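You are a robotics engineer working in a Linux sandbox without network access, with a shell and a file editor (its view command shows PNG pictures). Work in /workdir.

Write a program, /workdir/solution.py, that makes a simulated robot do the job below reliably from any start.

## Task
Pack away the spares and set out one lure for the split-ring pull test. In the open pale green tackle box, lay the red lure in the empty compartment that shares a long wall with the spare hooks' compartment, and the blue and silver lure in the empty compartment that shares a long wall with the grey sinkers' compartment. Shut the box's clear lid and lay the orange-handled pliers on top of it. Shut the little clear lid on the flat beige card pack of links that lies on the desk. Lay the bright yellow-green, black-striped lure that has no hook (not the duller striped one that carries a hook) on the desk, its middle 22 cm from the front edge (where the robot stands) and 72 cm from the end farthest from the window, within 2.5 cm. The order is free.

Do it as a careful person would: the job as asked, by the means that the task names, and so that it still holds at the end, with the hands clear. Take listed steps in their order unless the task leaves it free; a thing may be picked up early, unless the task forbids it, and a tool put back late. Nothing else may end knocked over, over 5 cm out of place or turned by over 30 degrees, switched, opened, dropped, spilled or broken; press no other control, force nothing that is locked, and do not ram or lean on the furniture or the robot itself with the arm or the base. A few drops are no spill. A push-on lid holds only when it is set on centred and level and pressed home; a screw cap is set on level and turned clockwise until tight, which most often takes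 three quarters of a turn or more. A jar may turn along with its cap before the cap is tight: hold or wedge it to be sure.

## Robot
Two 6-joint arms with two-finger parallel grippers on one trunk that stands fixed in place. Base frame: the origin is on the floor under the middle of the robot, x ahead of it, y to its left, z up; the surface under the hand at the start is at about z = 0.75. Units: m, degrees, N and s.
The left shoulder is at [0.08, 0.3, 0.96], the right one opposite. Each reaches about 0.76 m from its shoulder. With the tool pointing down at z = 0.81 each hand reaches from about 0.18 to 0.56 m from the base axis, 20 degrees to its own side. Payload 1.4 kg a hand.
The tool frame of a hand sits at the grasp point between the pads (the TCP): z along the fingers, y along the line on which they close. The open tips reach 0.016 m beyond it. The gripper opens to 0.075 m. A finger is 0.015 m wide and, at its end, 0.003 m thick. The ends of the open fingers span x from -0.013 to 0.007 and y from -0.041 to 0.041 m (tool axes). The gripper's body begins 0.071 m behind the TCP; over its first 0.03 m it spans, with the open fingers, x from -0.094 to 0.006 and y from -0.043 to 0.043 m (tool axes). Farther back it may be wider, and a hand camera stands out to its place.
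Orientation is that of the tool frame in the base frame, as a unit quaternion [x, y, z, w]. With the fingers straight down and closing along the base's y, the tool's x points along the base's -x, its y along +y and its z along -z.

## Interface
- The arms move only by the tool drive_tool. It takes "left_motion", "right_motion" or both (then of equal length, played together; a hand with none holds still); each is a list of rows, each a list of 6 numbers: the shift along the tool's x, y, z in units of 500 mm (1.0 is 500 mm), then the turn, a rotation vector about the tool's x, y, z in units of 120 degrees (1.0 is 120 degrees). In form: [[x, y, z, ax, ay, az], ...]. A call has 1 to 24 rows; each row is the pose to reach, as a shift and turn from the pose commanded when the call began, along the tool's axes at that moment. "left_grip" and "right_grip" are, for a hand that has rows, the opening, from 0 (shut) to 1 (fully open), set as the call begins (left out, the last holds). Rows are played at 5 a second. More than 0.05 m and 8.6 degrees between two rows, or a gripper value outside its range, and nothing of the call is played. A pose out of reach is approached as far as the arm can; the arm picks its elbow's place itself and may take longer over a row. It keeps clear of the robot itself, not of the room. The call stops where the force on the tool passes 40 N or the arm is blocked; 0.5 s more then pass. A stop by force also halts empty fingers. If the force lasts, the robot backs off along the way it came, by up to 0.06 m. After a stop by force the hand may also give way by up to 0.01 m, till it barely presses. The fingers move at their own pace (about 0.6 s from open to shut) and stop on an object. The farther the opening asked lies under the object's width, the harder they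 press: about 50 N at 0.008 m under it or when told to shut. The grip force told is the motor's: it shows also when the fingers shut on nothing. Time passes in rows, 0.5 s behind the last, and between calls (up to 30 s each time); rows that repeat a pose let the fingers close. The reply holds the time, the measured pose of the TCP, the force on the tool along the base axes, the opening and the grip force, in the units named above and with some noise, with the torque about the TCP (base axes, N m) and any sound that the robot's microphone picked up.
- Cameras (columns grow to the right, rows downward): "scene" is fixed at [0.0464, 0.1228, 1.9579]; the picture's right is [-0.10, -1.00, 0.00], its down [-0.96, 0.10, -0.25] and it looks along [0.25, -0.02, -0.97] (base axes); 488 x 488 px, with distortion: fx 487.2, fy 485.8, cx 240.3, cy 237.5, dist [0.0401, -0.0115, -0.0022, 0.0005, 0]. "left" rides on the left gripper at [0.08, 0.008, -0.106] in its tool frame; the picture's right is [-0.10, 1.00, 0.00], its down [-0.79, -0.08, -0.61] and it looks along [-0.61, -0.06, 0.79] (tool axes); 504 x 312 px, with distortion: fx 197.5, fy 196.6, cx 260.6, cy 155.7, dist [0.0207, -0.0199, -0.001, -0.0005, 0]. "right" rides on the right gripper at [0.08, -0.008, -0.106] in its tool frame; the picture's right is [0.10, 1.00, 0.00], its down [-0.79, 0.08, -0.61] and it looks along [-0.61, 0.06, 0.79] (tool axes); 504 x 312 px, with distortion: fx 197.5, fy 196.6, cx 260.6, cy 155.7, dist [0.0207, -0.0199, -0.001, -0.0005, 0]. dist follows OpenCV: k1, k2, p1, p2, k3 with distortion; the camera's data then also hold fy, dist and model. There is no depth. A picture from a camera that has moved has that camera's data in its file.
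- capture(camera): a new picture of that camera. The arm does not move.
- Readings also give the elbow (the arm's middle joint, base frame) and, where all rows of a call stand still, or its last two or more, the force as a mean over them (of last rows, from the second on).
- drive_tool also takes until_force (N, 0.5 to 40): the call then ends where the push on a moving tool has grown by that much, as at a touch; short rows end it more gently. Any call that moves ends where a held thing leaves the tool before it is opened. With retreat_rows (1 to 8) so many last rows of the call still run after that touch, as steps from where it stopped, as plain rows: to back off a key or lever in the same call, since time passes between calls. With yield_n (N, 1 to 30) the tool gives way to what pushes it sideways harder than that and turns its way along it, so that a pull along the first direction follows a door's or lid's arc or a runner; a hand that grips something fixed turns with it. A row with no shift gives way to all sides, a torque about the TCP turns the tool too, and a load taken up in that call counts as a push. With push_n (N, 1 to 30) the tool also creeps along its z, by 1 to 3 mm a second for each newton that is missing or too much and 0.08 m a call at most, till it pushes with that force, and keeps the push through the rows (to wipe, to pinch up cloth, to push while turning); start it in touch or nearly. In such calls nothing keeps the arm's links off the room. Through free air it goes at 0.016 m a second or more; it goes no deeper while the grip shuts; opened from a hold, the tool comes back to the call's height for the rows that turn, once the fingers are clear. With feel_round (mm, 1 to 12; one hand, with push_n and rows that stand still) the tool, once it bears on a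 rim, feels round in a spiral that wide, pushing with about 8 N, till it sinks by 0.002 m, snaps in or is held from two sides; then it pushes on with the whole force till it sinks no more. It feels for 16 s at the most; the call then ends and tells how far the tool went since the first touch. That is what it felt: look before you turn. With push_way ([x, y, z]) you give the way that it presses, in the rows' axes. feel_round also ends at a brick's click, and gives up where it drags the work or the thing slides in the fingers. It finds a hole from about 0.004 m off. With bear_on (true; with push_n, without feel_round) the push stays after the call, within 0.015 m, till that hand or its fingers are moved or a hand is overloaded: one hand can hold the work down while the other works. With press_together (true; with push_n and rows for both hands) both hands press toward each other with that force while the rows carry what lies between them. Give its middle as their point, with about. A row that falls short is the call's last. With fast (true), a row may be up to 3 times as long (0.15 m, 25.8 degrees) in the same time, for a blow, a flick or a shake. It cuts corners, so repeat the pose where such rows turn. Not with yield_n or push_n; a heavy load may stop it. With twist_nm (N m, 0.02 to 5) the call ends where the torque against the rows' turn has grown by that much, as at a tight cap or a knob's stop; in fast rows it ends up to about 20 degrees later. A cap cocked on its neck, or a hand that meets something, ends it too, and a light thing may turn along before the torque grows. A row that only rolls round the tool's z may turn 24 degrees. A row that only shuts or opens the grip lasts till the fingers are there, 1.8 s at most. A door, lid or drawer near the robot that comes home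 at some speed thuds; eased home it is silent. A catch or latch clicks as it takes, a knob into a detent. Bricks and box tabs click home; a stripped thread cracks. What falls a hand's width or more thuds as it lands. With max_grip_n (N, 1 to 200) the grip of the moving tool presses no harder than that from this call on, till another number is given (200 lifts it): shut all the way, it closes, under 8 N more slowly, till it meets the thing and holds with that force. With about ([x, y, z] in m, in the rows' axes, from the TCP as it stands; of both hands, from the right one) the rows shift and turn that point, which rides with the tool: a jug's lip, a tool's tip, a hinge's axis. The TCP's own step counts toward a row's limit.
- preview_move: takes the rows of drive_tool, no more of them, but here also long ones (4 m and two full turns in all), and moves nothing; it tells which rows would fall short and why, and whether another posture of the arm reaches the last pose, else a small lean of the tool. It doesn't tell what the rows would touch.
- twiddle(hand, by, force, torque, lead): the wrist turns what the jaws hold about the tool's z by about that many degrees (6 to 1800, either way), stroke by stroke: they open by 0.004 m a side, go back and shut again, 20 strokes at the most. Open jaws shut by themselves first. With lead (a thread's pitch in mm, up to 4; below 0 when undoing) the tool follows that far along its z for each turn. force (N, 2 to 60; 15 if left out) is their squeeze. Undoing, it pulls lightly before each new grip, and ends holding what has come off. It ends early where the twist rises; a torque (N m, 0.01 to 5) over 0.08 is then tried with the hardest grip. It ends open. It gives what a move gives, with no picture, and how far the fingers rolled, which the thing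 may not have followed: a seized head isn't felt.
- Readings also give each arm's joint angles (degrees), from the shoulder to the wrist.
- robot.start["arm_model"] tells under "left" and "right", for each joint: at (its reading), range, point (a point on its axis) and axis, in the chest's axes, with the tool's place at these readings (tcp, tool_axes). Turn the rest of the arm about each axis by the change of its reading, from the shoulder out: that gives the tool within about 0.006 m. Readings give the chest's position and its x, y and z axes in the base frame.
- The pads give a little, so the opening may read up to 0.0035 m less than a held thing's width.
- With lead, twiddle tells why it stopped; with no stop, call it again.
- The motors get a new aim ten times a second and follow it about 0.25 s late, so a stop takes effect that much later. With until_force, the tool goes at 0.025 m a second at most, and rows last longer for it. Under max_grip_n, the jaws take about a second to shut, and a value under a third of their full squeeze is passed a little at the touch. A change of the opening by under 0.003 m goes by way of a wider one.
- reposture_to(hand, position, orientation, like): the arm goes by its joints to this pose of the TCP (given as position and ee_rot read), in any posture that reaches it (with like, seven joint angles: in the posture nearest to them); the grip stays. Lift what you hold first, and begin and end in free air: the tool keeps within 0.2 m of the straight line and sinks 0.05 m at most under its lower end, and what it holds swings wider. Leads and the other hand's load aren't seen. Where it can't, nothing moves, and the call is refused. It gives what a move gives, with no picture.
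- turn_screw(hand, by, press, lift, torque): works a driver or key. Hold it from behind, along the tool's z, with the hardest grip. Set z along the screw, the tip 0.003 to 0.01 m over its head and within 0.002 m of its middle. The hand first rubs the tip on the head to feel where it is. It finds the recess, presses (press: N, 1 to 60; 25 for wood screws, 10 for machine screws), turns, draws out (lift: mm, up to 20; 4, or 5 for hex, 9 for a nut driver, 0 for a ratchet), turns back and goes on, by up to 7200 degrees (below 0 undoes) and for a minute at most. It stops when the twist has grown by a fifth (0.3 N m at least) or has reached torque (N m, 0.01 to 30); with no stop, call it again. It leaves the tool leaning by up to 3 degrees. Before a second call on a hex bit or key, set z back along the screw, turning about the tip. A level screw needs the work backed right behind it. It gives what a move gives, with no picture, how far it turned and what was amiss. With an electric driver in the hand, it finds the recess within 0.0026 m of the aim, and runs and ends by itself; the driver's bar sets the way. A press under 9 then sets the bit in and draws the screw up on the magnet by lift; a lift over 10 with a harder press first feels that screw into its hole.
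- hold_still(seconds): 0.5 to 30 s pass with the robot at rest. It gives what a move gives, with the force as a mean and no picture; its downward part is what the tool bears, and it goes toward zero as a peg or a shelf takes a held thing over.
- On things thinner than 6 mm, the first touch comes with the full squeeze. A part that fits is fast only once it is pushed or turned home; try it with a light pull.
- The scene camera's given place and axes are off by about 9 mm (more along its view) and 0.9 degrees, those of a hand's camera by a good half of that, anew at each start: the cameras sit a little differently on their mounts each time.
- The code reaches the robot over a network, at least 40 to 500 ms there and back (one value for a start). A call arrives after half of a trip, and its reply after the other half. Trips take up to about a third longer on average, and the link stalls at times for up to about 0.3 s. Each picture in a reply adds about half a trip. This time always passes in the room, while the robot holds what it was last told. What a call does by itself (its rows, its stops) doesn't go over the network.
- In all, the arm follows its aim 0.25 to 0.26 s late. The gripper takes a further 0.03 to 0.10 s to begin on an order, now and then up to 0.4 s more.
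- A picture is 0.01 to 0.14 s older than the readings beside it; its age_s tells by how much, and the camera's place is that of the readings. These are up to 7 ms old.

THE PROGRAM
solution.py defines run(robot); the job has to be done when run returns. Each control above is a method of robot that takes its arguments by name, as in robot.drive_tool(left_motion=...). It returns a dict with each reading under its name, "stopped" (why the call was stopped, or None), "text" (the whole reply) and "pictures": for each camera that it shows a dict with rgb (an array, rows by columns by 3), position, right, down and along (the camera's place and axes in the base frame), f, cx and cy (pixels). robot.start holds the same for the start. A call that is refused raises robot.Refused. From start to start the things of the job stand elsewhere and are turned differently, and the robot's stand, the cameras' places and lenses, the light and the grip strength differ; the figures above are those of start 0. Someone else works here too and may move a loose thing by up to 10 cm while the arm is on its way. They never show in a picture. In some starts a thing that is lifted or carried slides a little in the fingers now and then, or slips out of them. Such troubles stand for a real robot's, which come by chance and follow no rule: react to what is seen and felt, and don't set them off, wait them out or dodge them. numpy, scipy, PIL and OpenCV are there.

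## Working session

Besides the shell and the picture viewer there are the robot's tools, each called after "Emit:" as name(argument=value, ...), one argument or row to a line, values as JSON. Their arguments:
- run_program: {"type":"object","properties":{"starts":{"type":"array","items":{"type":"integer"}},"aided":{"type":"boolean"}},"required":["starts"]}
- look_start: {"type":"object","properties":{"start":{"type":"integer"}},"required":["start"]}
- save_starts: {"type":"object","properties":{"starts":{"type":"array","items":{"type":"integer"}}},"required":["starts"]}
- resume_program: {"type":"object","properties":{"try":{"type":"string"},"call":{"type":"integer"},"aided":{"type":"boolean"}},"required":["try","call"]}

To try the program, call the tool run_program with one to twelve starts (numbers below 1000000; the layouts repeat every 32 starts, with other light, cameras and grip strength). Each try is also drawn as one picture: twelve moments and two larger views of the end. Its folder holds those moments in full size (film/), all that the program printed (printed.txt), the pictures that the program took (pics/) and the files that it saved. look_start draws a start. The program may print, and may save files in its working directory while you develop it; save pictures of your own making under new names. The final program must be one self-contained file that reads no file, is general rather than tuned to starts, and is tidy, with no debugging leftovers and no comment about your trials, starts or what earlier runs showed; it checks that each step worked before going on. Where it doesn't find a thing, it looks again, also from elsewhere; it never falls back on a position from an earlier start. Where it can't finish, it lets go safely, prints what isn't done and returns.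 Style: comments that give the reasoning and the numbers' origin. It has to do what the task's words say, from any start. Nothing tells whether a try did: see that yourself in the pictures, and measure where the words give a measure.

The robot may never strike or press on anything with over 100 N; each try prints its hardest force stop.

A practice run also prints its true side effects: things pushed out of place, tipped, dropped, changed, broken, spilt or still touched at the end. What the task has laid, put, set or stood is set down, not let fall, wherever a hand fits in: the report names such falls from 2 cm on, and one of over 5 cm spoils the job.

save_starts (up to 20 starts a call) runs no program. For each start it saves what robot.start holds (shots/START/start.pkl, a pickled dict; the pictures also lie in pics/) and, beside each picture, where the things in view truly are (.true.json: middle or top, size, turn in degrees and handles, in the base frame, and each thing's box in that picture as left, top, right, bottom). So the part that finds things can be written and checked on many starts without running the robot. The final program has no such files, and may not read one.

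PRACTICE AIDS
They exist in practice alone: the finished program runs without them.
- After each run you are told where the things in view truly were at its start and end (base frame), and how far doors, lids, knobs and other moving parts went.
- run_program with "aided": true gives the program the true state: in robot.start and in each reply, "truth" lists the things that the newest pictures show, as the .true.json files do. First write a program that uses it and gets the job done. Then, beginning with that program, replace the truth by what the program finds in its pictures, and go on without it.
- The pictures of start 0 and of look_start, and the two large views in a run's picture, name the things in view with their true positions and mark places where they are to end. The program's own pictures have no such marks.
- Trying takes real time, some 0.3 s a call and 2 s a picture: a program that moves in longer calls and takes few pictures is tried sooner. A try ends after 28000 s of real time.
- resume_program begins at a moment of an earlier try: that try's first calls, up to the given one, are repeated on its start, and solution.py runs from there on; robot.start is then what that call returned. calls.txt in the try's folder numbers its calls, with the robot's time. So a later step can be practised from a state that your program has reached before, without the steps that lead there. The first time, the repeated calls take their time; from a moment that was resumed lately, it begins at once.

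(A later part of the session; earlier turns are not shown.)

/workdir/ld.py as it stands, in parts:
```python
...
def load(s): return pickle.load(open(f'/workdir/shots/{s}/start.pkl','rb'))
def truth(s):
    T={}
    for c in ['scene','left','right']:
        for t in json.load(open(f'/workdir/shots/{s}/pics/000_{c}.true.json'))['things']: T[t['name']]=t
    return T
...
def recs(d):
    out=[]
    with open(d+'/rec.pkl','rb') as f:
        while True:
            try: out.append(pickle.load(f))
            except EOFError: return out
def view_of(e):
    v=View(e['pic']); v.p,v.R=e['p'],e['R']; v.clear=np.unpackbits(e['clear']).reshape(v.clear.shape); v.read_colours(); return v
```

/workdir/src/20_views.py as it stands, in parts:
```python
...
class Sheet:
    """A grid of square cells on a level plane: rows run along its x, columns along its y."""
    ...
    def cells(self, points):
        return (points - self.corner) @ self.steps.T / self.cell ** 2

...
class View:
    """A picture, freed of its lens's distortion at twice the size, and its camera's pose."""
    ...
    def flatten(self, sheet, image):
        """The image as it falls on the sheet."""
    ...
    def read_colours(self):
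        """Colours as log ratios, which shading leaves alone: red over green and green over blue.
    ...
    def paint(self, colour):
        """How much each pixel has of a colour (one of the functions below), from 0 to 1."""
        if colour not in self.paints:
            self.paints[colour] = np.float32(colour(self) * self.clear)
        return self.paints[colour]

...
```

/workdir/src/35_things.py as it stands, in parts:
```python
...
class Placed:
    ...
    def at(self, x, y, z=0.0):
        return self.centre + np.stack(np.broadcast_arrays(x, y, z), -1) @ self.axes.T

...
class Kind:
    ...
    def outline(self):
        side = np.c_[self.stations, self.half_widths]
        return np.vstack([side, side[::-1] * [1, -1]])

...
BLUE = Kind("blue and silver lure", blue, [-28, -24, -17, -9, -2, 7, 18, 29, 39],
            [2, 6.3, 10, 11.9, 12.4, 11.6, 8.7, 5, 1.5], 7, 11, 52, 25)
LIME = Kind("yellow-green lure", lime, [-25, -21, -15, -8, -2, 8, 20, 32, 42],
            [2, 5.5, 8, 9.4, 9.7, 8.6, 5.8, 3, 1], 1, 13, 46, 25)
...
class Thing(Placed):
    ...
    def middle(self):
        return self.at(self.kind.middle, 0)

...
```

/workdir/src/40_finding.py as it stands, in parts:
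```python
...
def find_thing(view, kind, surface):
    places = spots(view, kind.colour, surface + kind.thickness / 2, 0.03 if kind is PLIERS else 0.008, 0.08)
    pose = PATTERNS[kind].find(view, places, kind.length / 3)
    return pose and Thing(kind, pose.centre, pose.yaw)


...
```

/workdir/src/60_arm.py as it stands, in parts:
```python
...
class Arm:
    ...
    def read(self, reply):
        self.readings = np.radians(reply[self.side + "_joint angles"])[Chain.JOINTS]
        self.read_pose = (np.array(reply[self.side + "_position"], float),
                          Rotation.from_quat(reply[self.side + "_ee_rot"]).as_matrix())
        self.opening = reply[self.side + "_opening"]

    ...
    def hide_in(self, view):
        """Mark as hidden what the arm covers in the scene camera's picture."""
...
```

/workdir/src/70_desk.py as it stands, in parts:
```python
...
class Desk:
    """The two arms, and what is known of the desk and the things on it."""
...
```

```bash
cd /workdir && cat src/60_arm.py src/70_desk.py
```

```text
# ---------------------------------------------------------------------------------------------
# Moving an arm
# ---------------------------------------------------------------------------------------------

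THINNEST = 0.006  # jaws shut closer than this hold nothing: a lure on its edge is 11 mm thick


class Arm:
    """One arm. p, R and q are its true pose and posture as the calibration has them; aim is the
    pose last commanded, from which drive_tool counts its rows."""

    def __init__(self, robot, side, chain, calibration):
        self.robot, self.side, self.chain, self.calibration = robot, side, chain, calibration
        self.sign = 1 if side == "left" else -1
        self.read(robot.start)
        self.aim = self.read_pose
        self.grip = 1.0
        self.parking = chain.inverse(np.array([0.2, self.sign * 0.58, 1.0]),
                                     tool_axes(self.sign * 63 * DEG, 15 * DEG))[0]
        self.hold = None
        self.way_back = None  # the pose from which it came down to its work
        self.sounds = 0  # how many of its calls brought a click or a thud

    def read(self, reply):
        self.readings = np.radians(reply[self.side + "_joint angles"])[Chain.JOINTS]
        self.read_pose = (np.array(reply[self.side + "_position"], float),
                          Rotation.from_quat(reply[self.side + "_ee_rot"]).as_matrix())
        self.opening = reply[self.side + "_opening"]

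    @property
    def pose(self):
        return self.calibration.corrected(self.side, self.readings, *self.read_pose)

    @property
    def q(self):
        return self.readings + self.calibration.joint_error(self.side, self.readings)

    def spheres(self):
        hand = hand_spheres(max(self.opening, self.grip * FULL_OPENING), 0.012)
        return hand if self.hold is None else np.vstack([hand, self.hold.spheres()])

    def drive(self, poses, **options):
        """One call of drive_tool through these commanded poses."""
        p, R = self.aim
        rows = [[*map(float, R.T @ (to_p - p) / 0.5), *map(float, rotvec(R.T @ to_R) / (120 * DEG))]
                for to_p, to_R in poses]
        try:
            reply = self.robot.drive_tool(**{self.side + "_motion": rows, self.side + "_grip": self.grip}, **options)
        except self.robot.Refused as refusal:
            raise Trouble(f"a move of the {self.side} arm was refused: {refusal}")
        self.read(reply)
        self.aim = self.read_pose if reply["stopped"] else poses[-1]
        self.sounds += "click" in reply["text"] or "thud" in reply["text"]
        if self.hold is not None and self.opening < THINNEST:
            name, self.hold = self.hold.kind.name, None
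            raise Trouble(f"the {name} slipped out of the fingers")
        if reply["stopped"]:
            raise Trouble(f"the {self.side} arm was stopped: {reply['stopped']}")

    def follow(self, postures, speed, trim=np.zeros(6), **options):
        """Go through true postures at up to this speed, easing in and out. By the end, the command
        is off by trim (shift and turn, base axes)."""
        p, R = self.calibration.command(self.side, np.asarray(postures))
        p = np.vstack([self.aim[0], p + trim[:3]])
        R = np.concatenate([self.aim[1][None], rot(trim[3:]) @ R])
        turns = rotvec(R[1:] @ transposed(R[:-1]))
        # Rows are played at 5 a second and may be 8.6 degrees apart.
        rows = np.r_[0, np.cumsum(np.maximum(np.linalg.norm(np.diff(p, axis=0), axis=1) / (speed / 5),
                                             np.linalg.norm(turns, axis=1) / (8 * DEG)) + 1e-6)]
        calls = int(np.ceil(rows[-1] / 20))
        share = rows[-1] / calls
        pace = np.ones(int(np.ceil(share)) + 2)
        pace[[0, -1]] = 0.5
        for call in range(calls):
            along = np.interp(share * (call + np.cumsum(pace) / pace.sum()), rows, np.arange(len(rows)))
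            index = np.minimum(along.astype(int), len(turns) - 1)
            poses = [(p[i] + part * (p[i + 1] - p[i]), rot(part * turns[i]) @ R[i])
                     for i, part in zip(index, along - index)]
            self.drive(poses + poses[-1:] * (call == calls - 1), **options)

    def glide(self, p, R, speed=0.08, trim=np.zeros(6), **options):
        """Go straight to a true pose."""
        from_p, from_R = self.pose
        steps = int(np.ceil(np.linalg.norm(p - from_p) / 0.02 + 0.01))
        share = np.arange(1, steps + 1)[:, None] / steps
        postures, _ = self.chain.inverse(from_p + share * (p - from_p),
                                         rot(share * rotvec(R @ from_R.T)) @ from_R, self.q)
        self.follow(postures, speed, trim, **options)

    def miss(self, p, R):
        now_p, now_R = self.pose
        return np.r_[p - now_p, rotvec(R @ now_R.T)]

    def travel(self, posture, blocks, margin=0.025):
        """Go to a posture round the blocks, 25 mm or more over the desk. A load is carried low and
        slowly, so that it falls only a little if it slips."""
        route = find_route(self.chain, self.q, posture, self.spheres(), blocks, DESK_Z + 0.01, margin,
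                           self.hold is not None)
        self.follow(route[1:], 0.2 if self.hold is None else 0.12)
        self.way_back = None
        miss = self.miss(*self.chain.forward(posture)[:2])
        if np.linalg.norm(miss[:3]) > 0.04:
            raise Trouble(f"the {self.side} arm fell short of its pose")
        # The robot does not tell its aim, and after a stop that is only known roughly. Drawing it
        # a third of the way to where the hand came to rest mends that, and the arm's sag too.
        (p, R), (read_p, read_R) = self.aim, self.read_pose
        self.aim = p + (read_p - p) / 3, rot(rotvec(read_R @ R.T) / 3) @ R

    def park(self, blocks):
        """Go beside the trunk, out of the other arm's way and the scene camera's."""
        if np.linalg.norm(self.q - self.parking) > 10 * DEG:
            self.travel(self.parking, blocks)

    def descend(self, stroke, heights, trim=None):
        """Go down the stroke by stages. Friction holds the joints back by the same amount as long
        as they keep their way, so what one stage misses by is added to the next one's command.
        That leaves under 4 mm; a hand that stays higher has come down on something."""
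        self.way_back = stroke.p + HOVER * stroke.rise, stroke.R
        for height in heights:
            p = stroke.p + height * stroke.rise
            self.glide(p, stroke.R, 0.05, np.zeros(6) if trim is None else trim)
            miss = self.miss(p, stroke.R)
            if -miss[2] > (0.013 if trim is None else 0.008):
                raise Trouble(f"the {self.side} hand met something on its way down")
            trim = miss if trim is None else trim + miss
        return trim

    def back_off(self):
        if self.way_back is not None:
            pose, self.way_back = self.way_back, None
            self.glide(*pose, 0.05)

    def set_jaws(self, opening, **options):
        self.grip = float(np.clip(opening / FULL_OPENING, 0, 1))
        self.drive([self.aim] * 3, **options)

    def look(self):
        """A picture from the hand's camera with its true pose and the hand masked out."""
        view = View(self.robot.capture(camera=self.side)["pictures"][self.side])
        p, R = self.read_pose
        view.mount = R.T @ (view.p - p), R.T @ view.R  # as read, in the tool's frame
        read = view.p, view.R
        view.p, view.R = self.calibration.mounted(self.side, *view.mount)
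        for side in (-1, 1):
            for z in ([TIP_Z, -0.012], [-0.012, -0.075]):
                view.hide(finger_corners(self.opening, side, z).reshape(-1, 3), 8)
        view.hide(np.array([(x, y, -0.068) for x in (-0.1, 0.01) for y in (-0.065, 0.065)]
                           + [(-0.02, y, -0.12) for y in (-0.065, 0.065)]), 8)
        view.p, view.R = read
        view.read_colours()
        view.fitted = self.calibration.locate(self.side, self.readings, view)
        return view

    def hide_in(self, view):
        """Mark as hidden what the arm covers in the scene camera's picture."""
        centres, radii = arm_spheres(self.chain, self.q, self.spheres())
        joints = self.chain.forward(self.q)[2]
        links = np.linspace(joints[1:3], joints[2:4], 10).reshape(-1, 3)  # upper arm and forearm
        centres, radii = np.vstack([centres, links]), np.r_[radii, np.full(len(links), 0.045)]
        sizes = (radii + 0.012) * view.K[0, 0] / np.linalg.norm(centres - view.p, axis=1)
        for (u, v), size in zip(view.project(centres), sizes):
            cv2.circle(view.clear, (int(u), int(v)), int(size), 0, -1)


# ---------------------------------------------------------------------------------------------
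# Keeping track of what lies where
# ---------------------------------------------------------------------------------------------

# Until the box is known, the hands keep above anything as tall as its open lid.
HEADROOM = Block((0.65, 0.0, DESK_Z), np.eye(3), (0.8, 1.4, 2 * 0.19))

# The left hand's poses for the calibration, mirrored for the right: x, y, then yaw, pitch and roll in
# degrees. They turn each joint as far both ways as the desk stays in view.
CALIBRATION_POSES = [(0.33, 0.36, 10, 5, 0), (0.44, 0.30, -80, -10, 20),
                     (0.44, 0.20, 65, 5, -25), (0.36, 0.12, -25, 15, 0)]

# Where the hands look for what the scene camera does not show; each look covers about 0.3 m.
LOOKOUTS = [(0.40, -0.38), (0.40, -0.12), (0.58, -0.25), (0.40, 0.12), (0.40, 0.36), (0.58, 0.12)]


class Desk:
    """The two arms, and what is known of the desk and the things on it."""

    def __init__(self, robot):
        self.robot = robot
        chest = np.array(robot.start["chest position"])
        chains = {side: Chain(robot.start["arm_model"][side], chest) for side in ("left", "right")}
        self.calibration = Calibration(chains)
        self.arms = [Arm(robot, side, chain, self.calibration) for side, chain in chains.items()]
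        self.scene = None  # the scene camera's last picture with the arms parked
        self.box = self.pack = self.front = self.end = None
        self.held_in = {}  # what the box's compartments held at first
        self.things = {}

    def blocks(self, without=None, into=None):
        """What is in the hands' way, but for one kind of thing and the room in one compartment."""
        blocks = [HEADROOM] if self.box is None else self.box.blocks(into)
        blocks += [] if self.pack is None else self.pack.blocks()
        return blocks + [thing.block() for kind, thing in self.things.items() if kind is not without]

    def arms_for(self, *points):
        """The arms in whose reach the points may lie, the nearer first. Pointing down, a hand
        works up to some 0.6 m from its shoulder."""
        def span(arm):
            return max(np.hypot(*(point - arm.chain.points[0])[:2]) for point in points)

        return [arm for arm in sorted(self.arms, key=span) if span(arm) < 0.66]

    def make_way_for(self, arm):
        for other in self.arms:
            if other is not arm:
                other.park(self.blocks())

    def glance(self):
        """A picture from the scene camera."""
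        view = View(self.robot.capture(camera="scene")["pictures"]["scene"])
        if self.calibration.map is not None:
            view.p, view.R = self.calibration.map.view.p, self.calibration.map.view.R
        for arm in self.arms:
            arm.hide_in(view)
        view.read_colours()
        return view

    def looks_at(self, points, height, count=3):
        """Pictures of the points from a hand, each from another place."""
        tried = []
        arm = max(self.arms, key=lambda arm: arm.sign * points.mean(0)[1])
        self.make_way_for(arm)
        for _ in range(count):
            cost, posture = plan_look(arm.chain, arm.q, points, height, arm.spheres(), self.blocks(), tried)
            if cost < 2 * HOPELESS:
                arm.travel(posture, self.blocks())
                view = arm.look()
                tried.append(view.p)
                yield view

    def seek(self, name, finder):
        """What the finder makes of the scene picture or, failing that, of the hands' pictures."""
        def views():
            yield self.scene
            for x, y in LOOKOUTS:
                yield from self.looks_at(np.array([(x, y, DESK_Z)]), 0.3, 1)

        for view in views():
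            found = finder(view)
            if found is not None:
                return found
        raise Trouble(f"cannot find the {name}")

    def calibrate(self):
        for arm in self.arms:
            if arm.pose[0][2] < 0.97:  # it may start right beside the open lid
                arm.glide(np.r_[arm.pose[0][:2], 1.0], arm.pose[1], 0.12)
            arm.grip = 0.7
            arm.park([HEADROOM])
        self.calibration.map = self.calibration.map or DeskMap(self.glance())
        for arm in self.arms:
            views = []
            for x, y, yaw, pitch, roll in CALIBRATION_POSES:
                axes = tool_axes(arm.sign * yaw * DEG, pitch * DEG, arm.sign * roll * DEG)
                arm.travel(arm.chain.inverse(np.array([x, arm.sign * y, 1.0]), axes)[0], [HEADROOM])
                views.append(arm.look())
            if sum(view.fitted for view in views) < 2:
                raise Trouble(f"the {arm.side} hand's pictures do not match the desk's grain")
            self.calibration.see_finger_tips(arm.side, views, arm.opening)
            arm.park([HEADROOM])

    def survey(self):
        """Park the arms and see afresh where everything lies."""
        self.make_way_for(None)
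        self.scene = self.glance()
        self.track_pack(self.scene)
        if self.box is not None:
            self.track_box(self.scene)
        packed = self.box is not None and self.box.is_shut()
        for kind in (LIME, PLIERS) if packed else (RED, BLUE, LIME, PLIERS):
            self.spot(self.scene, kind)

    def surface(self, point):
        if self.box is None or self.box.compartment_at(point) is None:
            return DESK_Z
        return DESK_Z + (TackleBox.LID_TOP if self.box.is_shut() else TackleBox.FLOOR)

    def spot(self, view, kind):
        """The thing as the picture shows it, or None; what was known of it is dropped."""
        last = self.things.pop(kind, None)
        surface = DESK_Z if last is None else self.surface(last.centre)
        thing = find_thing(view, kind, surface)
        if thing is not None and self.surface(thing.centre) != surface:
            thing = find_thing(view, kind, self.surface(thing.centre))
        if thing is not None:
            self.things[kind] = thing
        return thing

    def thing(self, kind):
        return self.things.get(kind) or self.seek(kind.name, lambda view: self.spot(view, kind))

    def track_pack(self, view):
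        pack = find_pack(view, self.pack)
        self.pack = pack or self.pack
        return pack

    def track_box(self, view):
        floor = find_box(view, self.box)
        if floor is None:
            return None
        self.box = TackleBox(floor.centre, self.box.yaw + wrapped(floor.yaw - self.box.yaw, np.pi), self.box.lid.angle)
        angle = lid_angle(view, self.box)
        if angle is not None:
            self.box.lid.angle = angle
        return self.box

    def inspect_box(self):
        """Find the box, the side of its hinge, and the compartments of the hooks and the sinkers."""
        def opened(view, floor):
            for yaw in (floor.yaw, floor.yaw + np.pi):
                angle = lid_angle(view, TackleBox(floor.centre, yaw, 0.0))
                if angle is not None and angle > 60 * DEG:
                    return TackleBox(floor.centre, yaw, angle)
            return None

        floor = self.seek("tackle box", find_box)
        self.box = self.box or opened(self.scene, floor)
        points = TackleBox(floor.centre, floor.yaw, 0.0).corners()
        if self.box is None:  # the catch may stand over either long side
            points = np.vstack([points, floor.at(0, np.array([-0.085, 0.085]), 0.18)])
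        for view in self.looks_at(points, 0.26, 5):
            floor = find_box(view, floor) or floor
            self.box = self.box or opened(view, floor)
            if self.box is not None and self.track_box(view):
                for signs in TackleBox.COMPARTMENTS:
                    self.held_in[signs] = contents(view, self.box, signs) or self.held_in.get(signs)
                found = list(self.held_in.values())
                if found.count("hooks") == found.count("sinkers") == 1:
                    return
        raise Trouble("cannot make out the box's hinge and what it holds")

    def find_edges(self):
        """The desk's front edge and its end farthest from the window, which is on the robot's left."""
        x, y = np.eye(3)[:2]

        def edge(name, start, along, inward, length, reach):
            def views():
                yield self.scene
                for shift in (0.0, -0.6 * reach, 0.6 * reach):
                    ends = start + shift * inward + np.outer([0, length], along)
                    yield from self.looks_at(ends, 0.3, 1)

            for view in views():
                found = find_edge(view, start, along, inward, length, reach)
                if found is not None:
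                    return found
            raise Trouble(f"cannot find the desk's {name}")

        self.front = edge("front edge", np.array([0.3, -0.35, DESK_Z]), y, x, 0.7, 0.15)
        # Only the end's first 0.22 m are used: farther back, a cabinet of like wood adjoins it.
        self.end = edge("end", np.array([self.front[0][0] + 0.01, -0.58, DESK_Z]), x, y, 0.22, 0.18)

    def point_at(self, from_front, from_end):
        """The point on the desk at these distances from its two edges, which are square."""
        (front, back), (end, _) = self.front, self.end
        left = np.cross(UP, back)
        middle = end + 0.11 * np.cross(self.end[1], UP)  # of the stretch that was seen
        return front + from_front * back + ((middle - front) @ left + from_end) * left

    def free_sites(self, kind, near):
        """Sites on bare wood with 25 mm to spare round the thing, the nearest first."""
        room = band(kind.outline(), -0.025, 1, 0.008)
        places = [Placed((x, y, DESK_Z), yaw) for x in np.arange(0.33, 0.55, 0.035)
                  for y in np.arange(-0.4, 0.41, 0.05) for yaw in np.arange(4) * 45 * DEG]
        places.sort(key=lambda place: np.linalg.norm(place.centre - near))
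        bare = self.scene.paint(wooden) * ramp(self.scene.light, -0.9, -0.7)
        for place in places:
            points = place.at(room[:, 0] - kind.middle, room[:, 1])
            if (self.scene.sample(bare, points[None]).mean() > 0.96
                    and np.min((points - self.front[0]) @ self.front[1]) > 0
                    and min(block.distance(points).min() for block in self.blocks(kind)) > 0):
                yield Site(place.centre, place.yaw, (0.005, 0.005), 10 * DEG, self.blocks(kind))
```

```bash
cd /workdir && cat src/80_job.py; cat dev_head.py; cat ld.py; cat t9.py; cat t11.py
```

```text
# ---------------------------------------------------------------------------------------------
# The job
# ---------------------------------------------------------------------------------------------

LURE_FROM_FRONT, LURE_FROM_END = 0.22, 0.72
LURE_WITHIN = 0.013  # half of the task's 2.5 cm; the other half is left for errors of measuring
ATTEMPTS = 5


class Job(Desk):
    """Each step does nothing if it is done already, and raises Trouble if it has not worked. So any
    surprise is met in one way: back off, see afresh where things lie, and do the step again."""

    def __init__(self, robot):
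        super().__init__(robot)
        self.muddled = False

    def attempt(self, step):
        for _ in range(ATTEMPTS):
            try:
                if self.muddled:
                    self.recover()
                step()
                return True
            except Trouble as trouble:
                print(f"Trouble: {trouble}.")
                self.muddled = True
        return False

    def recover(self):
        for arm in self.arms:
            arm.back_off()
            if arm.hold is not None:
                self.set_aside(arm)
        if self.scene is not None:
            self.survey()
        self.muddled = False

    # Taking and laying

    def best_grasp(self, thing, site):
        """(cost, arm, grasp) for moving the thing to the site in one go."""
        blocks = self.blocks(thing.kind, self.box.compartment_at(thing.centre))
        best = np.inf, None, None
        for arm in self.arms_for(thing.centre, site.centre):
            cost, grasp = plan_grasp(arm.chain, thing, blocks, site)
            if cost < best[0]:
                best = cost, arm, grasp
            if cost < EASY:
                break
        return best

    def plan_move(self, thing, site):
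        """(arm, grasp, stop): where no one grasp serves, the thing goes by way of a free stop."""
        cost, arm, grasp = self.best_grasp(thing, site)
        if cost > DOABLE:
            self.survey()
            for stop in itertools.islice(self.free_sites(thing.kind, (thing.centre + site.centre) / 2), 16):
                first = self.best_grasp(thing, stop)
                there = Thing(thing.kind, stop.at(-thing.kind.middle, 0, thing.kind.thickness / 2), stop.yaw)
                if first[0] < DOABLE and self.best_grasp(there, site)[0] < DOABLE - 0.5:
                    return *first[1:], stop
        if cost > HOPELESS:
            raise Trouble(f"no hand can bring the {thing.kind.name} to its place")
        return arm, grasp, None

    def take(self, arm, kind, grasp):
        """Pick the thing up. It is looked at twice on the way down; if it no longer lies as the
        grasp was planned for, the answer is False."""
        planned = self.things[kind]
        self.make_way_for(arm)
        arm.grip = grasp[0] / FULL_OPENING
        arm.travel(grasp_stroke(arm.chain, planned, *grasp).hover, self.blocks())
        trim = None
        for heights, shift in (([0.025], 0.015), ([0.01, 0.0], 0.008)):
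            thing = self.spot(arm.look(), kind)
            if thing is None:
                raise Trouble(f"the {kind.name} is not where it was")
            if not thing.lies_as(planned, shift, 15 * DEG):
                arm.back_off()
                return False
            planned = thing
            trim = arm.descend(grasp_stroke(arm.chain, thing, *grasp), heights, trim)
        # Under 8 N the jaws shut slowly, and do not roll a rounded lure onto its edge.
        arm.set_jaws(0.0, max_grip_n=7)
        arm.set_jaws(0.0, max_grip_n=kind.squeeze)
        if not THINNEST < arm.opening < kind.width + 0.012:
            arm.set_jaws(grasp[0])
            raise Trouble(f"the jaws did not close on the {kind.name}")
        arm.hold = Hold(self.things.pop(kind), *arm.pose, arm.opening)
        arm.back_off()
        return True

    def lay(self, arm, site_now):
        """Lay the held thing on the site that site_now gives, which moves with the box."""
        kind = arm.hold.kind
        for _ in range(3):
            site = site_now()
            cost, laying = plan_laying(arm.chain, arm.hold, site)
            if cost > HOPELESS:
                raise Trouble(f"there is no room to lay the {kind.name} as it is held")
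            arm.travel(laying_stroke(arm.chain, arm.hold, site, *laying).hover, self.blocks())
            view = arm.look()
            if self.box.compartment_at(site.centre) and not (self.track_box(view) or self.track_box(self.glance())):
                raise Trouble("the box is not where it was")
            if site_now().lies_as(site, 0.008, 4 * DEG):
                break
        else:
            raise Trouble("the box does not stay put")
        stroke = laying_stroke(arm.chain, arm.hold, site_now(), *laying)
        arm.descend(stroke, [0.035, 0.015, 0.0])
        self.let_go(arm)
        self.spot(arm.look(), kind)

    def let_go(self, arm):
        hold, arm.hold = arm.hold, None
        p, R = arm.pose
        along = R @ hold.axes[:, 0]
        self.things[hold.kind] = Thing(hold.kind, p + R @ hold.centre, np.arctan2(along[1], along[0]))
        arm.set_jaws(arm.opening + RELEASE + 0.002)  # the pads had given by 2 mm
        arm.back_off()

    def set_aside(self, arm):
        """Lay what the hand holds on the nearest free site that it can reach."""
        for site in itertools.islice(self.free_sites(arm.hold.kind, arm.pose[0]), 16):
            if plan_laying(arm.chain, arm.hold, site)[0] < DOABLE:
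                return self.lay(arm, lambda: site)
        raise Trouble(f"there is no free place for the {arm.hold.kind.name}")

    def bring(self, kind, site_now, is_there):
        """Move the thing until it is seen to be there."""
        for _ in range(5):
            thing = self.thing(kind)
            if is_there(thing):
                return
            arm, grasp, stop = self.plan_move(thing, site_now())
            if kind in self.things and self.take(arm, kind, grasp):
                self.lay(arm, site_now if stop is None else lambda: stop)
                if kind not in self.things:
                    self.survey()
        raise Trouble(f"the {kind.name} has not come to lie in its place")

    # Lids

    def swing(self, track, owner, end, overlap):
        """Swing the lid of the box or the pack to the angle end with a fingertip: (arm, Push).
        track finds the lid's owner anew in a picture."""
        for _ in range(3):
            plans = [(*plan_push(arm.chain, owner.lid, end, overlap, [owner.body()]), arm)
                     for arm in self.arms_for(owner.centre)]
            cost, push, arm = min(plans + [(2 * HOPELESS, None, None)], key=lambda plan: plan[0])
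            if push is None:
                raise Trouble("no hand can reach the lid")
            self.make_way_for(arm)
            arm.set_jaws(0.0)
            arm.travel(push.q[0], self.blocks())
            planned, owner = owner, track(arm.look()) or track(self.glance())
            if owner is None:
                raise Trouble("the lid is not where it was")
            if owner.lies_as(planned, 0.006, 4 * DEG) and abs(owner.lid.angle - planned.lid.angle) < 6 * DEG:
                arm.way_back = push.p[0], push.R[0]
                arm.follow(push.q[1:], 0.05)
                return arm, push
        raise Trouble("the lid does not stay put")

    def shut(self, track, owner, overlap):
        """Swing the lid down and press it home. The arm is soft: aiming 14 and 28 mm under the lid
        presses with some 7 and 14 N. A lid snaps in with a sound; if it fell home before, the
        fingertip must at least rest at its height."""
        arm, push = self.swing(track, owner, 0.0, overlap)
        p, R = push.p[-1], push.R[-1]
        arm.way_back = p + 0.04 * UP, R
        sounds = arm.sounds
        for depth in (0.014, 0.028):
            arm.glide(p - depth * UP, R, 0.03)
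            if arm.sounds > sounds:
                break
        home = arm.sounds > sounds or abs(p[2] - 0.002 - arm.pose[0][2]) < 0.004
        arm.back_off()
        if not home:
            raise Trouble("the lid did not snap in")

    # The steps

    def get_bearings(self):
        if self.scene is None:
            self.calibrate()
            self.survey()
        self.inspect_box()
        self.find_edges()

    def pack_lure(self, kind, neighbour):
        # The compartments' long walls run along the box's x, so such neighbours differ in y.
        x, y = next(signs for signs, held in self.held_in.items() if held == neighbour)
        signs = x, -y

        def site(box=None):
            box = box or self.box
            return Site(box.compartment(signs), box.yaw, (0.008, 0.015), 35 * DEG, box.blocks(signs))

        def is_there(lure):
            ends = lure.at(kind.stations[[0, -1]], 0) - self.box.compartment(signs)
            return np.all(np.abs(ends @ self.box.axes)[:, :2] < TackleBox.COMPARTMENT / 2 + 0.004)

        lure = self.thing(kind)
        if is_there(lure):
            return
        if self.box.is_shut():
            raise Trouble("the box's lid has fallen shut")
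        # An upright lid crowds the hand. It is opened wider if that helps, but stays 6 degrees
        # (13 mm at the finger) short of its stop, where the box would slide.
        wide = TackleBox(self.box.centre, self.box.yaw, TackleBox.LID_STOP - 6 * DEG)
        if self.box.lid.angle < wide.lid.angle - 6 * DEG:
            cost = self.best_grasp(lure, site())[0]
            if cost > EASY and self.best_grasp(lure, site(wide))[0] < cost - 0.4:
                arm, _ = self.swing(self.track_box, self.box, wide.lid.angle, (0.022, 0.022))
                self.box.lid.angle = wide.lid.angle
                arm.back_off()
        self.bring(kind, site, is_there)

    def pack_red_lure(self):
        self.pack_lure(RED, "hooks")

    def pack_blue_lure(self):
        self.pack_lure(BLUE, "sinkers")

    def shut_box(self):
        # With the arms parked, the scene camera shows that both lures are still in, and the lid's angle.
        if not self.box.is_shut():
            self.survey()
            self.pack_red_lure()
            self.pack_blue_lure()
        self.shut(self.track_box, self.box, (0.018, 0.022))
        self.box.lid.angle = 0.0
        self.survey()
        if not self.box.is_shut():
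            raise Trouble("the box's lid is still open")

    def lay_pliers(self):
        def site():
            return Site(self.box.at(0, 0, TackleBox.LID_TOP), self.box.yaw, (0.012, 0.015), 50 * DEG, [])

        # With their middle 40 mm or more from the lid's edges, the pliers cannot tip off.
        self.bring(PLIERS, site, lambda pliers: np.all(
            np.abs(self.box.local(pliers.middle())[:2]) < TackleBox.SIZE[:2] / 2 - 0.04))

    def shut_pack(self):
        self.pack = self.pack or self.seek("pack of links", find_pack)
        if not any(self.track_pack(view) for view in self.looks_at(self.pack.corners(), 0.2)):
            self.pack = None
            raise Trouble("the pack of links is not where it was")
        self.shut(self.track_pack, self.pack, (0.012, 0.01))
        self.pack.lid.angle = 0.0

    def set_out_lure(self):
        goal = self.point_at(LURE_FROM_FRONT, LURE_FROM_END)
        yaw = self.thing(LIME).yaw
        self.bring(LIME, lambda: Site(goal, yaw, (0.002, 0.002), 45 * DEG, self.blocks(LIME)),
                   lambda lure: np.hypot(*(lure.middle() - goal)[:2]) < LURE_WITHIN)

    def check_again(self):
        """With the hands clear, see that the two things that lie in the open are still in place."""
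        self.survey()
        self.lay_pliers()
        self.set_out_lure()

    def clear_hands(self):
        """Leave the hands empty and away from the things. What could not be set aside is lowered
        till it touches, where it is."""
        self.muddled = False
        for arm in self.arms:
            arm.back_off()
            if arm.hold is not None:
                arm.way_back = p, R = arm.pose
                with contextlib.suppress(Trouble):
                    arm.glide(np.r_[p[:2], DESK_Z], R, 0.025, until_force=8)
                if arm.hold is not None:
                    self.let_go(arm)
        self.make_way_for(None)


def run(robot):
    job = Job(robot)
    red, blue, box, pliers, pack, lure = steps = [
        ("lay the red lure beside the hooks", job.pack_red_lure),
        ("lay the blue and silver lure beside the sinkers", job.pack_blue_lure),
        ("shut the box", job.shut_box),
        ("lay the pliers on its lid", job.lay_pliers),
        ("shut the pack of links", job.shut_pack),
        # This comes last, as the pliers may lie on the lure's place.
        ("set out the yellow-green lure", job.set_out_lure)]
    needs = {box: [red, blue], pliers: [box]}
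    done = []
    if job.attempt(job.get_bearings):
        for step in steps:
            if all(need in done for need in needs.get(step, [])) and job.attempt(step[1]):
                done.append(step)
        if done == steps and not job.attempt(job.check_again):
            print("Not sure that the pliers and the yellow-green lure are still in place.")
    if job.muddled:
        job.attempt(job.recover)
    for _ in range(ATTEMPTS):
        with contextlib.suppress(Trouble):
            job.clear_hands()
            break
    for step in steps:
        if step not in done:
            print(f"Not done: {step[0]}.")
import pickle as _pk, time as _tm
_LOG=open('log.txt','w'); _REC=[]; _T0=_tm.time(); TRUTH={}
np.set_printoptions(linewidth=200,suppress=True,precision=4)
def log(*a): print('%5.0f'%(_tm.time()-_T0),*a,file=_LOG,flush=True)
class Spy:
    def __init__(s,robot): s.r=robot; s.start=robot.start; s.Refused=robot.Refused; s.n=0; s.note(robot.start)
    def note(s,r):
        for t in r.get('truth') or []: TRUTH[t['name']]=t
    def __getattr__(s,name):
        def f(**k):
            r=getattr(s.r,name)(**k); s.n+=1; s.note(r); s.last=r
            known=('time','left_','right_','chest','left joints','right joints')
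            extra=[l for l in r['text'].split('\n') if not l.startswith(known) and l!='taken']
            if extra: log('   call',s.n,name,extra)
            return r
        return f
def record(robot,view,**k):
    pic=next(iter(robot.last['pictures'].values()))
    _REC.append(dict(call=robot.n,pic=pic,p=view.p,R=view.R,clear=np.packbits(view.clear),truth=robot.last.get('truth'),**k))
    _pk.dump(_REC[-1],open('rec.pkl','ab'))
_look=Arm.look
def _spy_look(self):
    v=_look(self); c=self.calibration
    log('look',self.side,'call',self.robot.n,v.fitted,*((np.round(1000*c.last[:3],1),np.round(c.last[3:]/DEG,2),'%.1f'%c.sigmas) if v.fitted else ()))
    record(self.robot,v,side=self.side,pose=self.pose,q=self.readings,opening=self.opening,read_pose=self.read_pose)
    return v
Arm.look=_spy_look
NAMES={'red lure':RED,'blue lure':BLUE,'lime lure':LIME,'pliers':PLIERS}
def true_thing(T,name):
    k=NAMES[name]; t=T[name]; a=np.radians(t['yaw'])
    return Thing(k,np.array(t['centre'])-k.middle*np.array([np.cos(a),np.sin(a),0]),a)
def true_box(T):
    t=T['tackle box']; a=np.radians(t['yaw']); c=np.array(t['centre']); c[2]=0.75
    return TackleBox(c+turn(2,a)@[0,0.001,0],a,np.radians(T['tackle box lid']['now']))
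def true_pack(T):
    t=T['small link pack']; c=np.array(t['centre']); c[2]=0.75
    return LinkPack(c,np.radians(t['yaw']+180),np.radians(T.get('link pack lid',{'now':100})['now']))
import glob
for _f in sorted(glob.glob('/workdir/src/*.py')): exec(compile(open(_f).read(),_f,'exec'))
import pickle,time,sys,os,json
np.set_printoptions(linewidth=200,suppress=True,precision=3)
def load(s): return pickle.load(open(f'/workdir/shots/{s}/start.pkl','rb'))
def truth(s):
    T={}
    for c in ['scene','left','right']:
        for t in json.load(open(f'/workdir/shots/{s}/pics/000_{c}.true.json'))['things']: T[t['name']]=t
    return T
def chains(st): return {s:Chain(st['arm_model'][s],np.array(st['chest position'])) for s in('left','right')}
NAMES={'red lure':RED,'blue lure':BLUE,'lime lure':LIME,'pliers':PLIERS}
def true_thing(T,name):
    k=NAMES[name]; t=T[name]; a=np.radians(t['yaw'])
    return Thing(k,np.array(t['centre'])-k.middle*np.array([np.cos(a),np.sin(a),0]),a)
def true_box(T):
    t=T['tackle box']; a=np.radians(t['yaw']); c=np.array(t['centre']); c[2]=0.75
    return TackleBox(c+turn(2,a)@[0,0.001,0],a,np.radians(T['tackle box lid']['now']))
def true_pack(T):
    t=T['small link pack']; c=np.array(t['centre']); c[2]=0.75
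    return LinkPack(c,np.radians(t['yaw']+180),np.radians(T.get('link pack lid',{'now':100})['now']))
def recs(d):
    out=[]
    with open(d+'/rec.pkl','rb') as f:
        while True:
            try: out.append(pickle.load(f))
            except EOFError: return out
def view_of(e):
    v=View(e['pic']); v.p,v.R=e['p'],e['R']; v.clear=np.unpackbits(e['clear']).reshape(v.clear.shape); v.read_colours(); return v
exec(open('ld.py').read())
def dyaw(a,b,per=360): return (a/DEG-b+per/2)%per-per/2
class Rb: pass
for s in range(int(sys.argv[1]),32,2):
    st=load(s); T=truth(s); v=View(st['pictures']['scene']); rb=Rb(); rb.start=st; d=Desk(rb)
    for a in d.arms: a.hide_in(v)
    v.read_colours(); t0=time.time(); out='%2d'%s
    pk=find_pack(v); P=true_pack(T); bx=find_box(v); B=true_box(T)
    lm=find_thing(v,LIME,0.75); off=lm.middle()-T['lime lure']['centre']
    def f(n,pat,o,c,tc,ty,per=360): return ' |%s %.2f %3.0f %3.0f %4.0f'%(n,pat.score(v,o.centre[None],o.axes[None])[0],*(1000*(c-tc-off)[:2]),dyaw(o.yaw,ty,per))
    out+=f('pack',PACK_PATTERN,pk,pk.centre,P.centre,P.yaw/DEG) if pk else ' |nopack'+' '*16
    out+=f('box',BOX_PATTERN,bx,bx.centre,B.centre,B.yaw/DEG,180) if bx else ' |nobox'+' '*16
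    for n in ('lime lure','red lure','blue lure'):
        th=find_thing(v,NAMES[n],0.75); 
        out+=f(n[:1],PATTERNS[th.kind],th,th.middle(),np.array(T[n]['centre']),T[n]['yaw']) if th and n in T else ' |no'+n+' '*8
    if bx:
        b=TackleBox(bx.centre,bx.yaw+(np.pi if abs(dyaw(bx.yaw,B.yaw/DEG))>90 else 0),0); a=lid_angle(v,b); a2=lid_angle(v,TackleBox(b.centre,b.yaw+np.pi,0))
        out+=' lid %s %s '%(a and int(a/DEG),a2)+''.join((contents(v,b,c) or '-')[0] for c in TackleBox.COMPARTMENTS)
    # the dull lure: its share of the lime colour
    F=T['desk front']['top']; sh=Sheet((F[0]-0.135+0.52,F[1]+0.3,0.755),(0.12,0.2),0.001); out+=' dull %.2f'%blur(v.flatten(sh,v.paint(lime)),4).max()
    print(out,'%.1fs'%(time.time()-t0),flush=True)
exec(open('ld.py').read())
R=recs('runs/008_start0'); G=np.array([0.0115,0.002,0])
for e in R:
    if e['call'] not in (5,18,22,24,40,43,45,53,60,62,64,72,79,81,107,111,113,128,130,133,155,157,159,174,176): continue
    v=view_of(e); T={t['name']:t for t in e['truth']}; out='%3d'%e['call']; t0=time.time()
    for n in NAMES:
        if n not in T: continue
        t=T[n]; sc,th=find_thing(v,NAMES[n],t['foot_top_z'][0] if t['centre'][2]>0.79 else 0.75)
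        if th: out+=' |%s %.2f %3.0f %3.0f %4.0f'%(n[:4],sc,*(1000*(th.middle()-t['centre']+G)[:2]),(th.yaw/DEG-t['yaw']+180)%360-180)
    if 'small link pack' in T:
        sc,pk=find_pack(v)
        if pk: out+=' |pack %.2f %3.0f %3.0f'%(sc,*(1000*(pk.centre-T['small link pack']['centre']+G)[:2]))
    if 'tackle box' in T and 'tackle box lid' in T:
        sc,bx=find_box(v); B=true_box(T)
        if bx:
            out+=' |box %.2f %3.0f %3.0f %.1f'%(sc,*(1000*(bx.centre-B.centre+G)[:2]),wrapped(bx.yaw-B.yaw,np.pi)/DEG)
            b=TackleBox(bx.centre,B.yaw+wrapped(bx.yaw-B.yaw,np.pi),0); L=lid_scores(v,b,np.arange(116)*DEG); out+=' lid %.2f %d/%d'%(L.max(),L.argmax(),B.lid.angle/DEG)
            if e['call']<50: out+=str([m and tuple(int(x) for x in m) for m in (marks(v,b,s) for s in ((-1,-1),(1,-1),(-1,1),(1,1)))])
    print(out,'%.1fs'%(time.time()-t0))
```

```bash
cd /workdir && cat > t12.py <<'EOF'
exec(open('ld.py').read())
class Rb: pass
rows=[]
def crop(v,th,k):
    sh=Sheet(th.middle(),(0.05,0.11),0.0005,th.yaw+np.pi/2)
    ims=[v.flatten(sh,v.rgb)]+[cv2.cvtColor(np.uint8(255*v.flatten(sh,v.paint(c))),cv2.COLOR_GRAY2RGB) for c in (foreign,k.colour)]
    o=sh.cells(th.at(*k.outline().T))[:,::-1]
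    im=ims[0].copy(); cv2.polylines(im,[np.int32(o)],True,(255,0,255),1)
    return np.hstack([im]+ims[1:])
col=[]
for s in range(0,32,4):
    st=load(s); T=truth(s); v=View(st['pictures']['scene']); rb=Rb(); rb.start=st; d=Desk(rb)
    for a in d.arms: a.hide_in(v)
    v.read_colours()
    r=[]
    for k in (LIME,BLUE):
        th=find_thing(v,k,0.75)
        r.append(crop(v,th,k) if th else np.zeros((100,660,3),np.uint8))
    rows.append(np.hstack(r))
R=recs('runs/008_start0')
a=[];b=[]
for e in R:
    if e['call'] in (155,157,159,60,62,64):
        v=view_of(e)
        k=LIME if e['call']>100 else BLUE
        th=find_thing(v,k,0.75)
        (a if k is LIME else b).append(crop(v,th,k) if th else np.zeros((100,660,3),np.uint8))
for x,y in zip(a,b): rows.append(np.hstack([x,y]))
cv2.imwrite('v/a.png',np.vstack(rows)[...,::-1])
EOF
python t12.py
```

```text
(no output)
```

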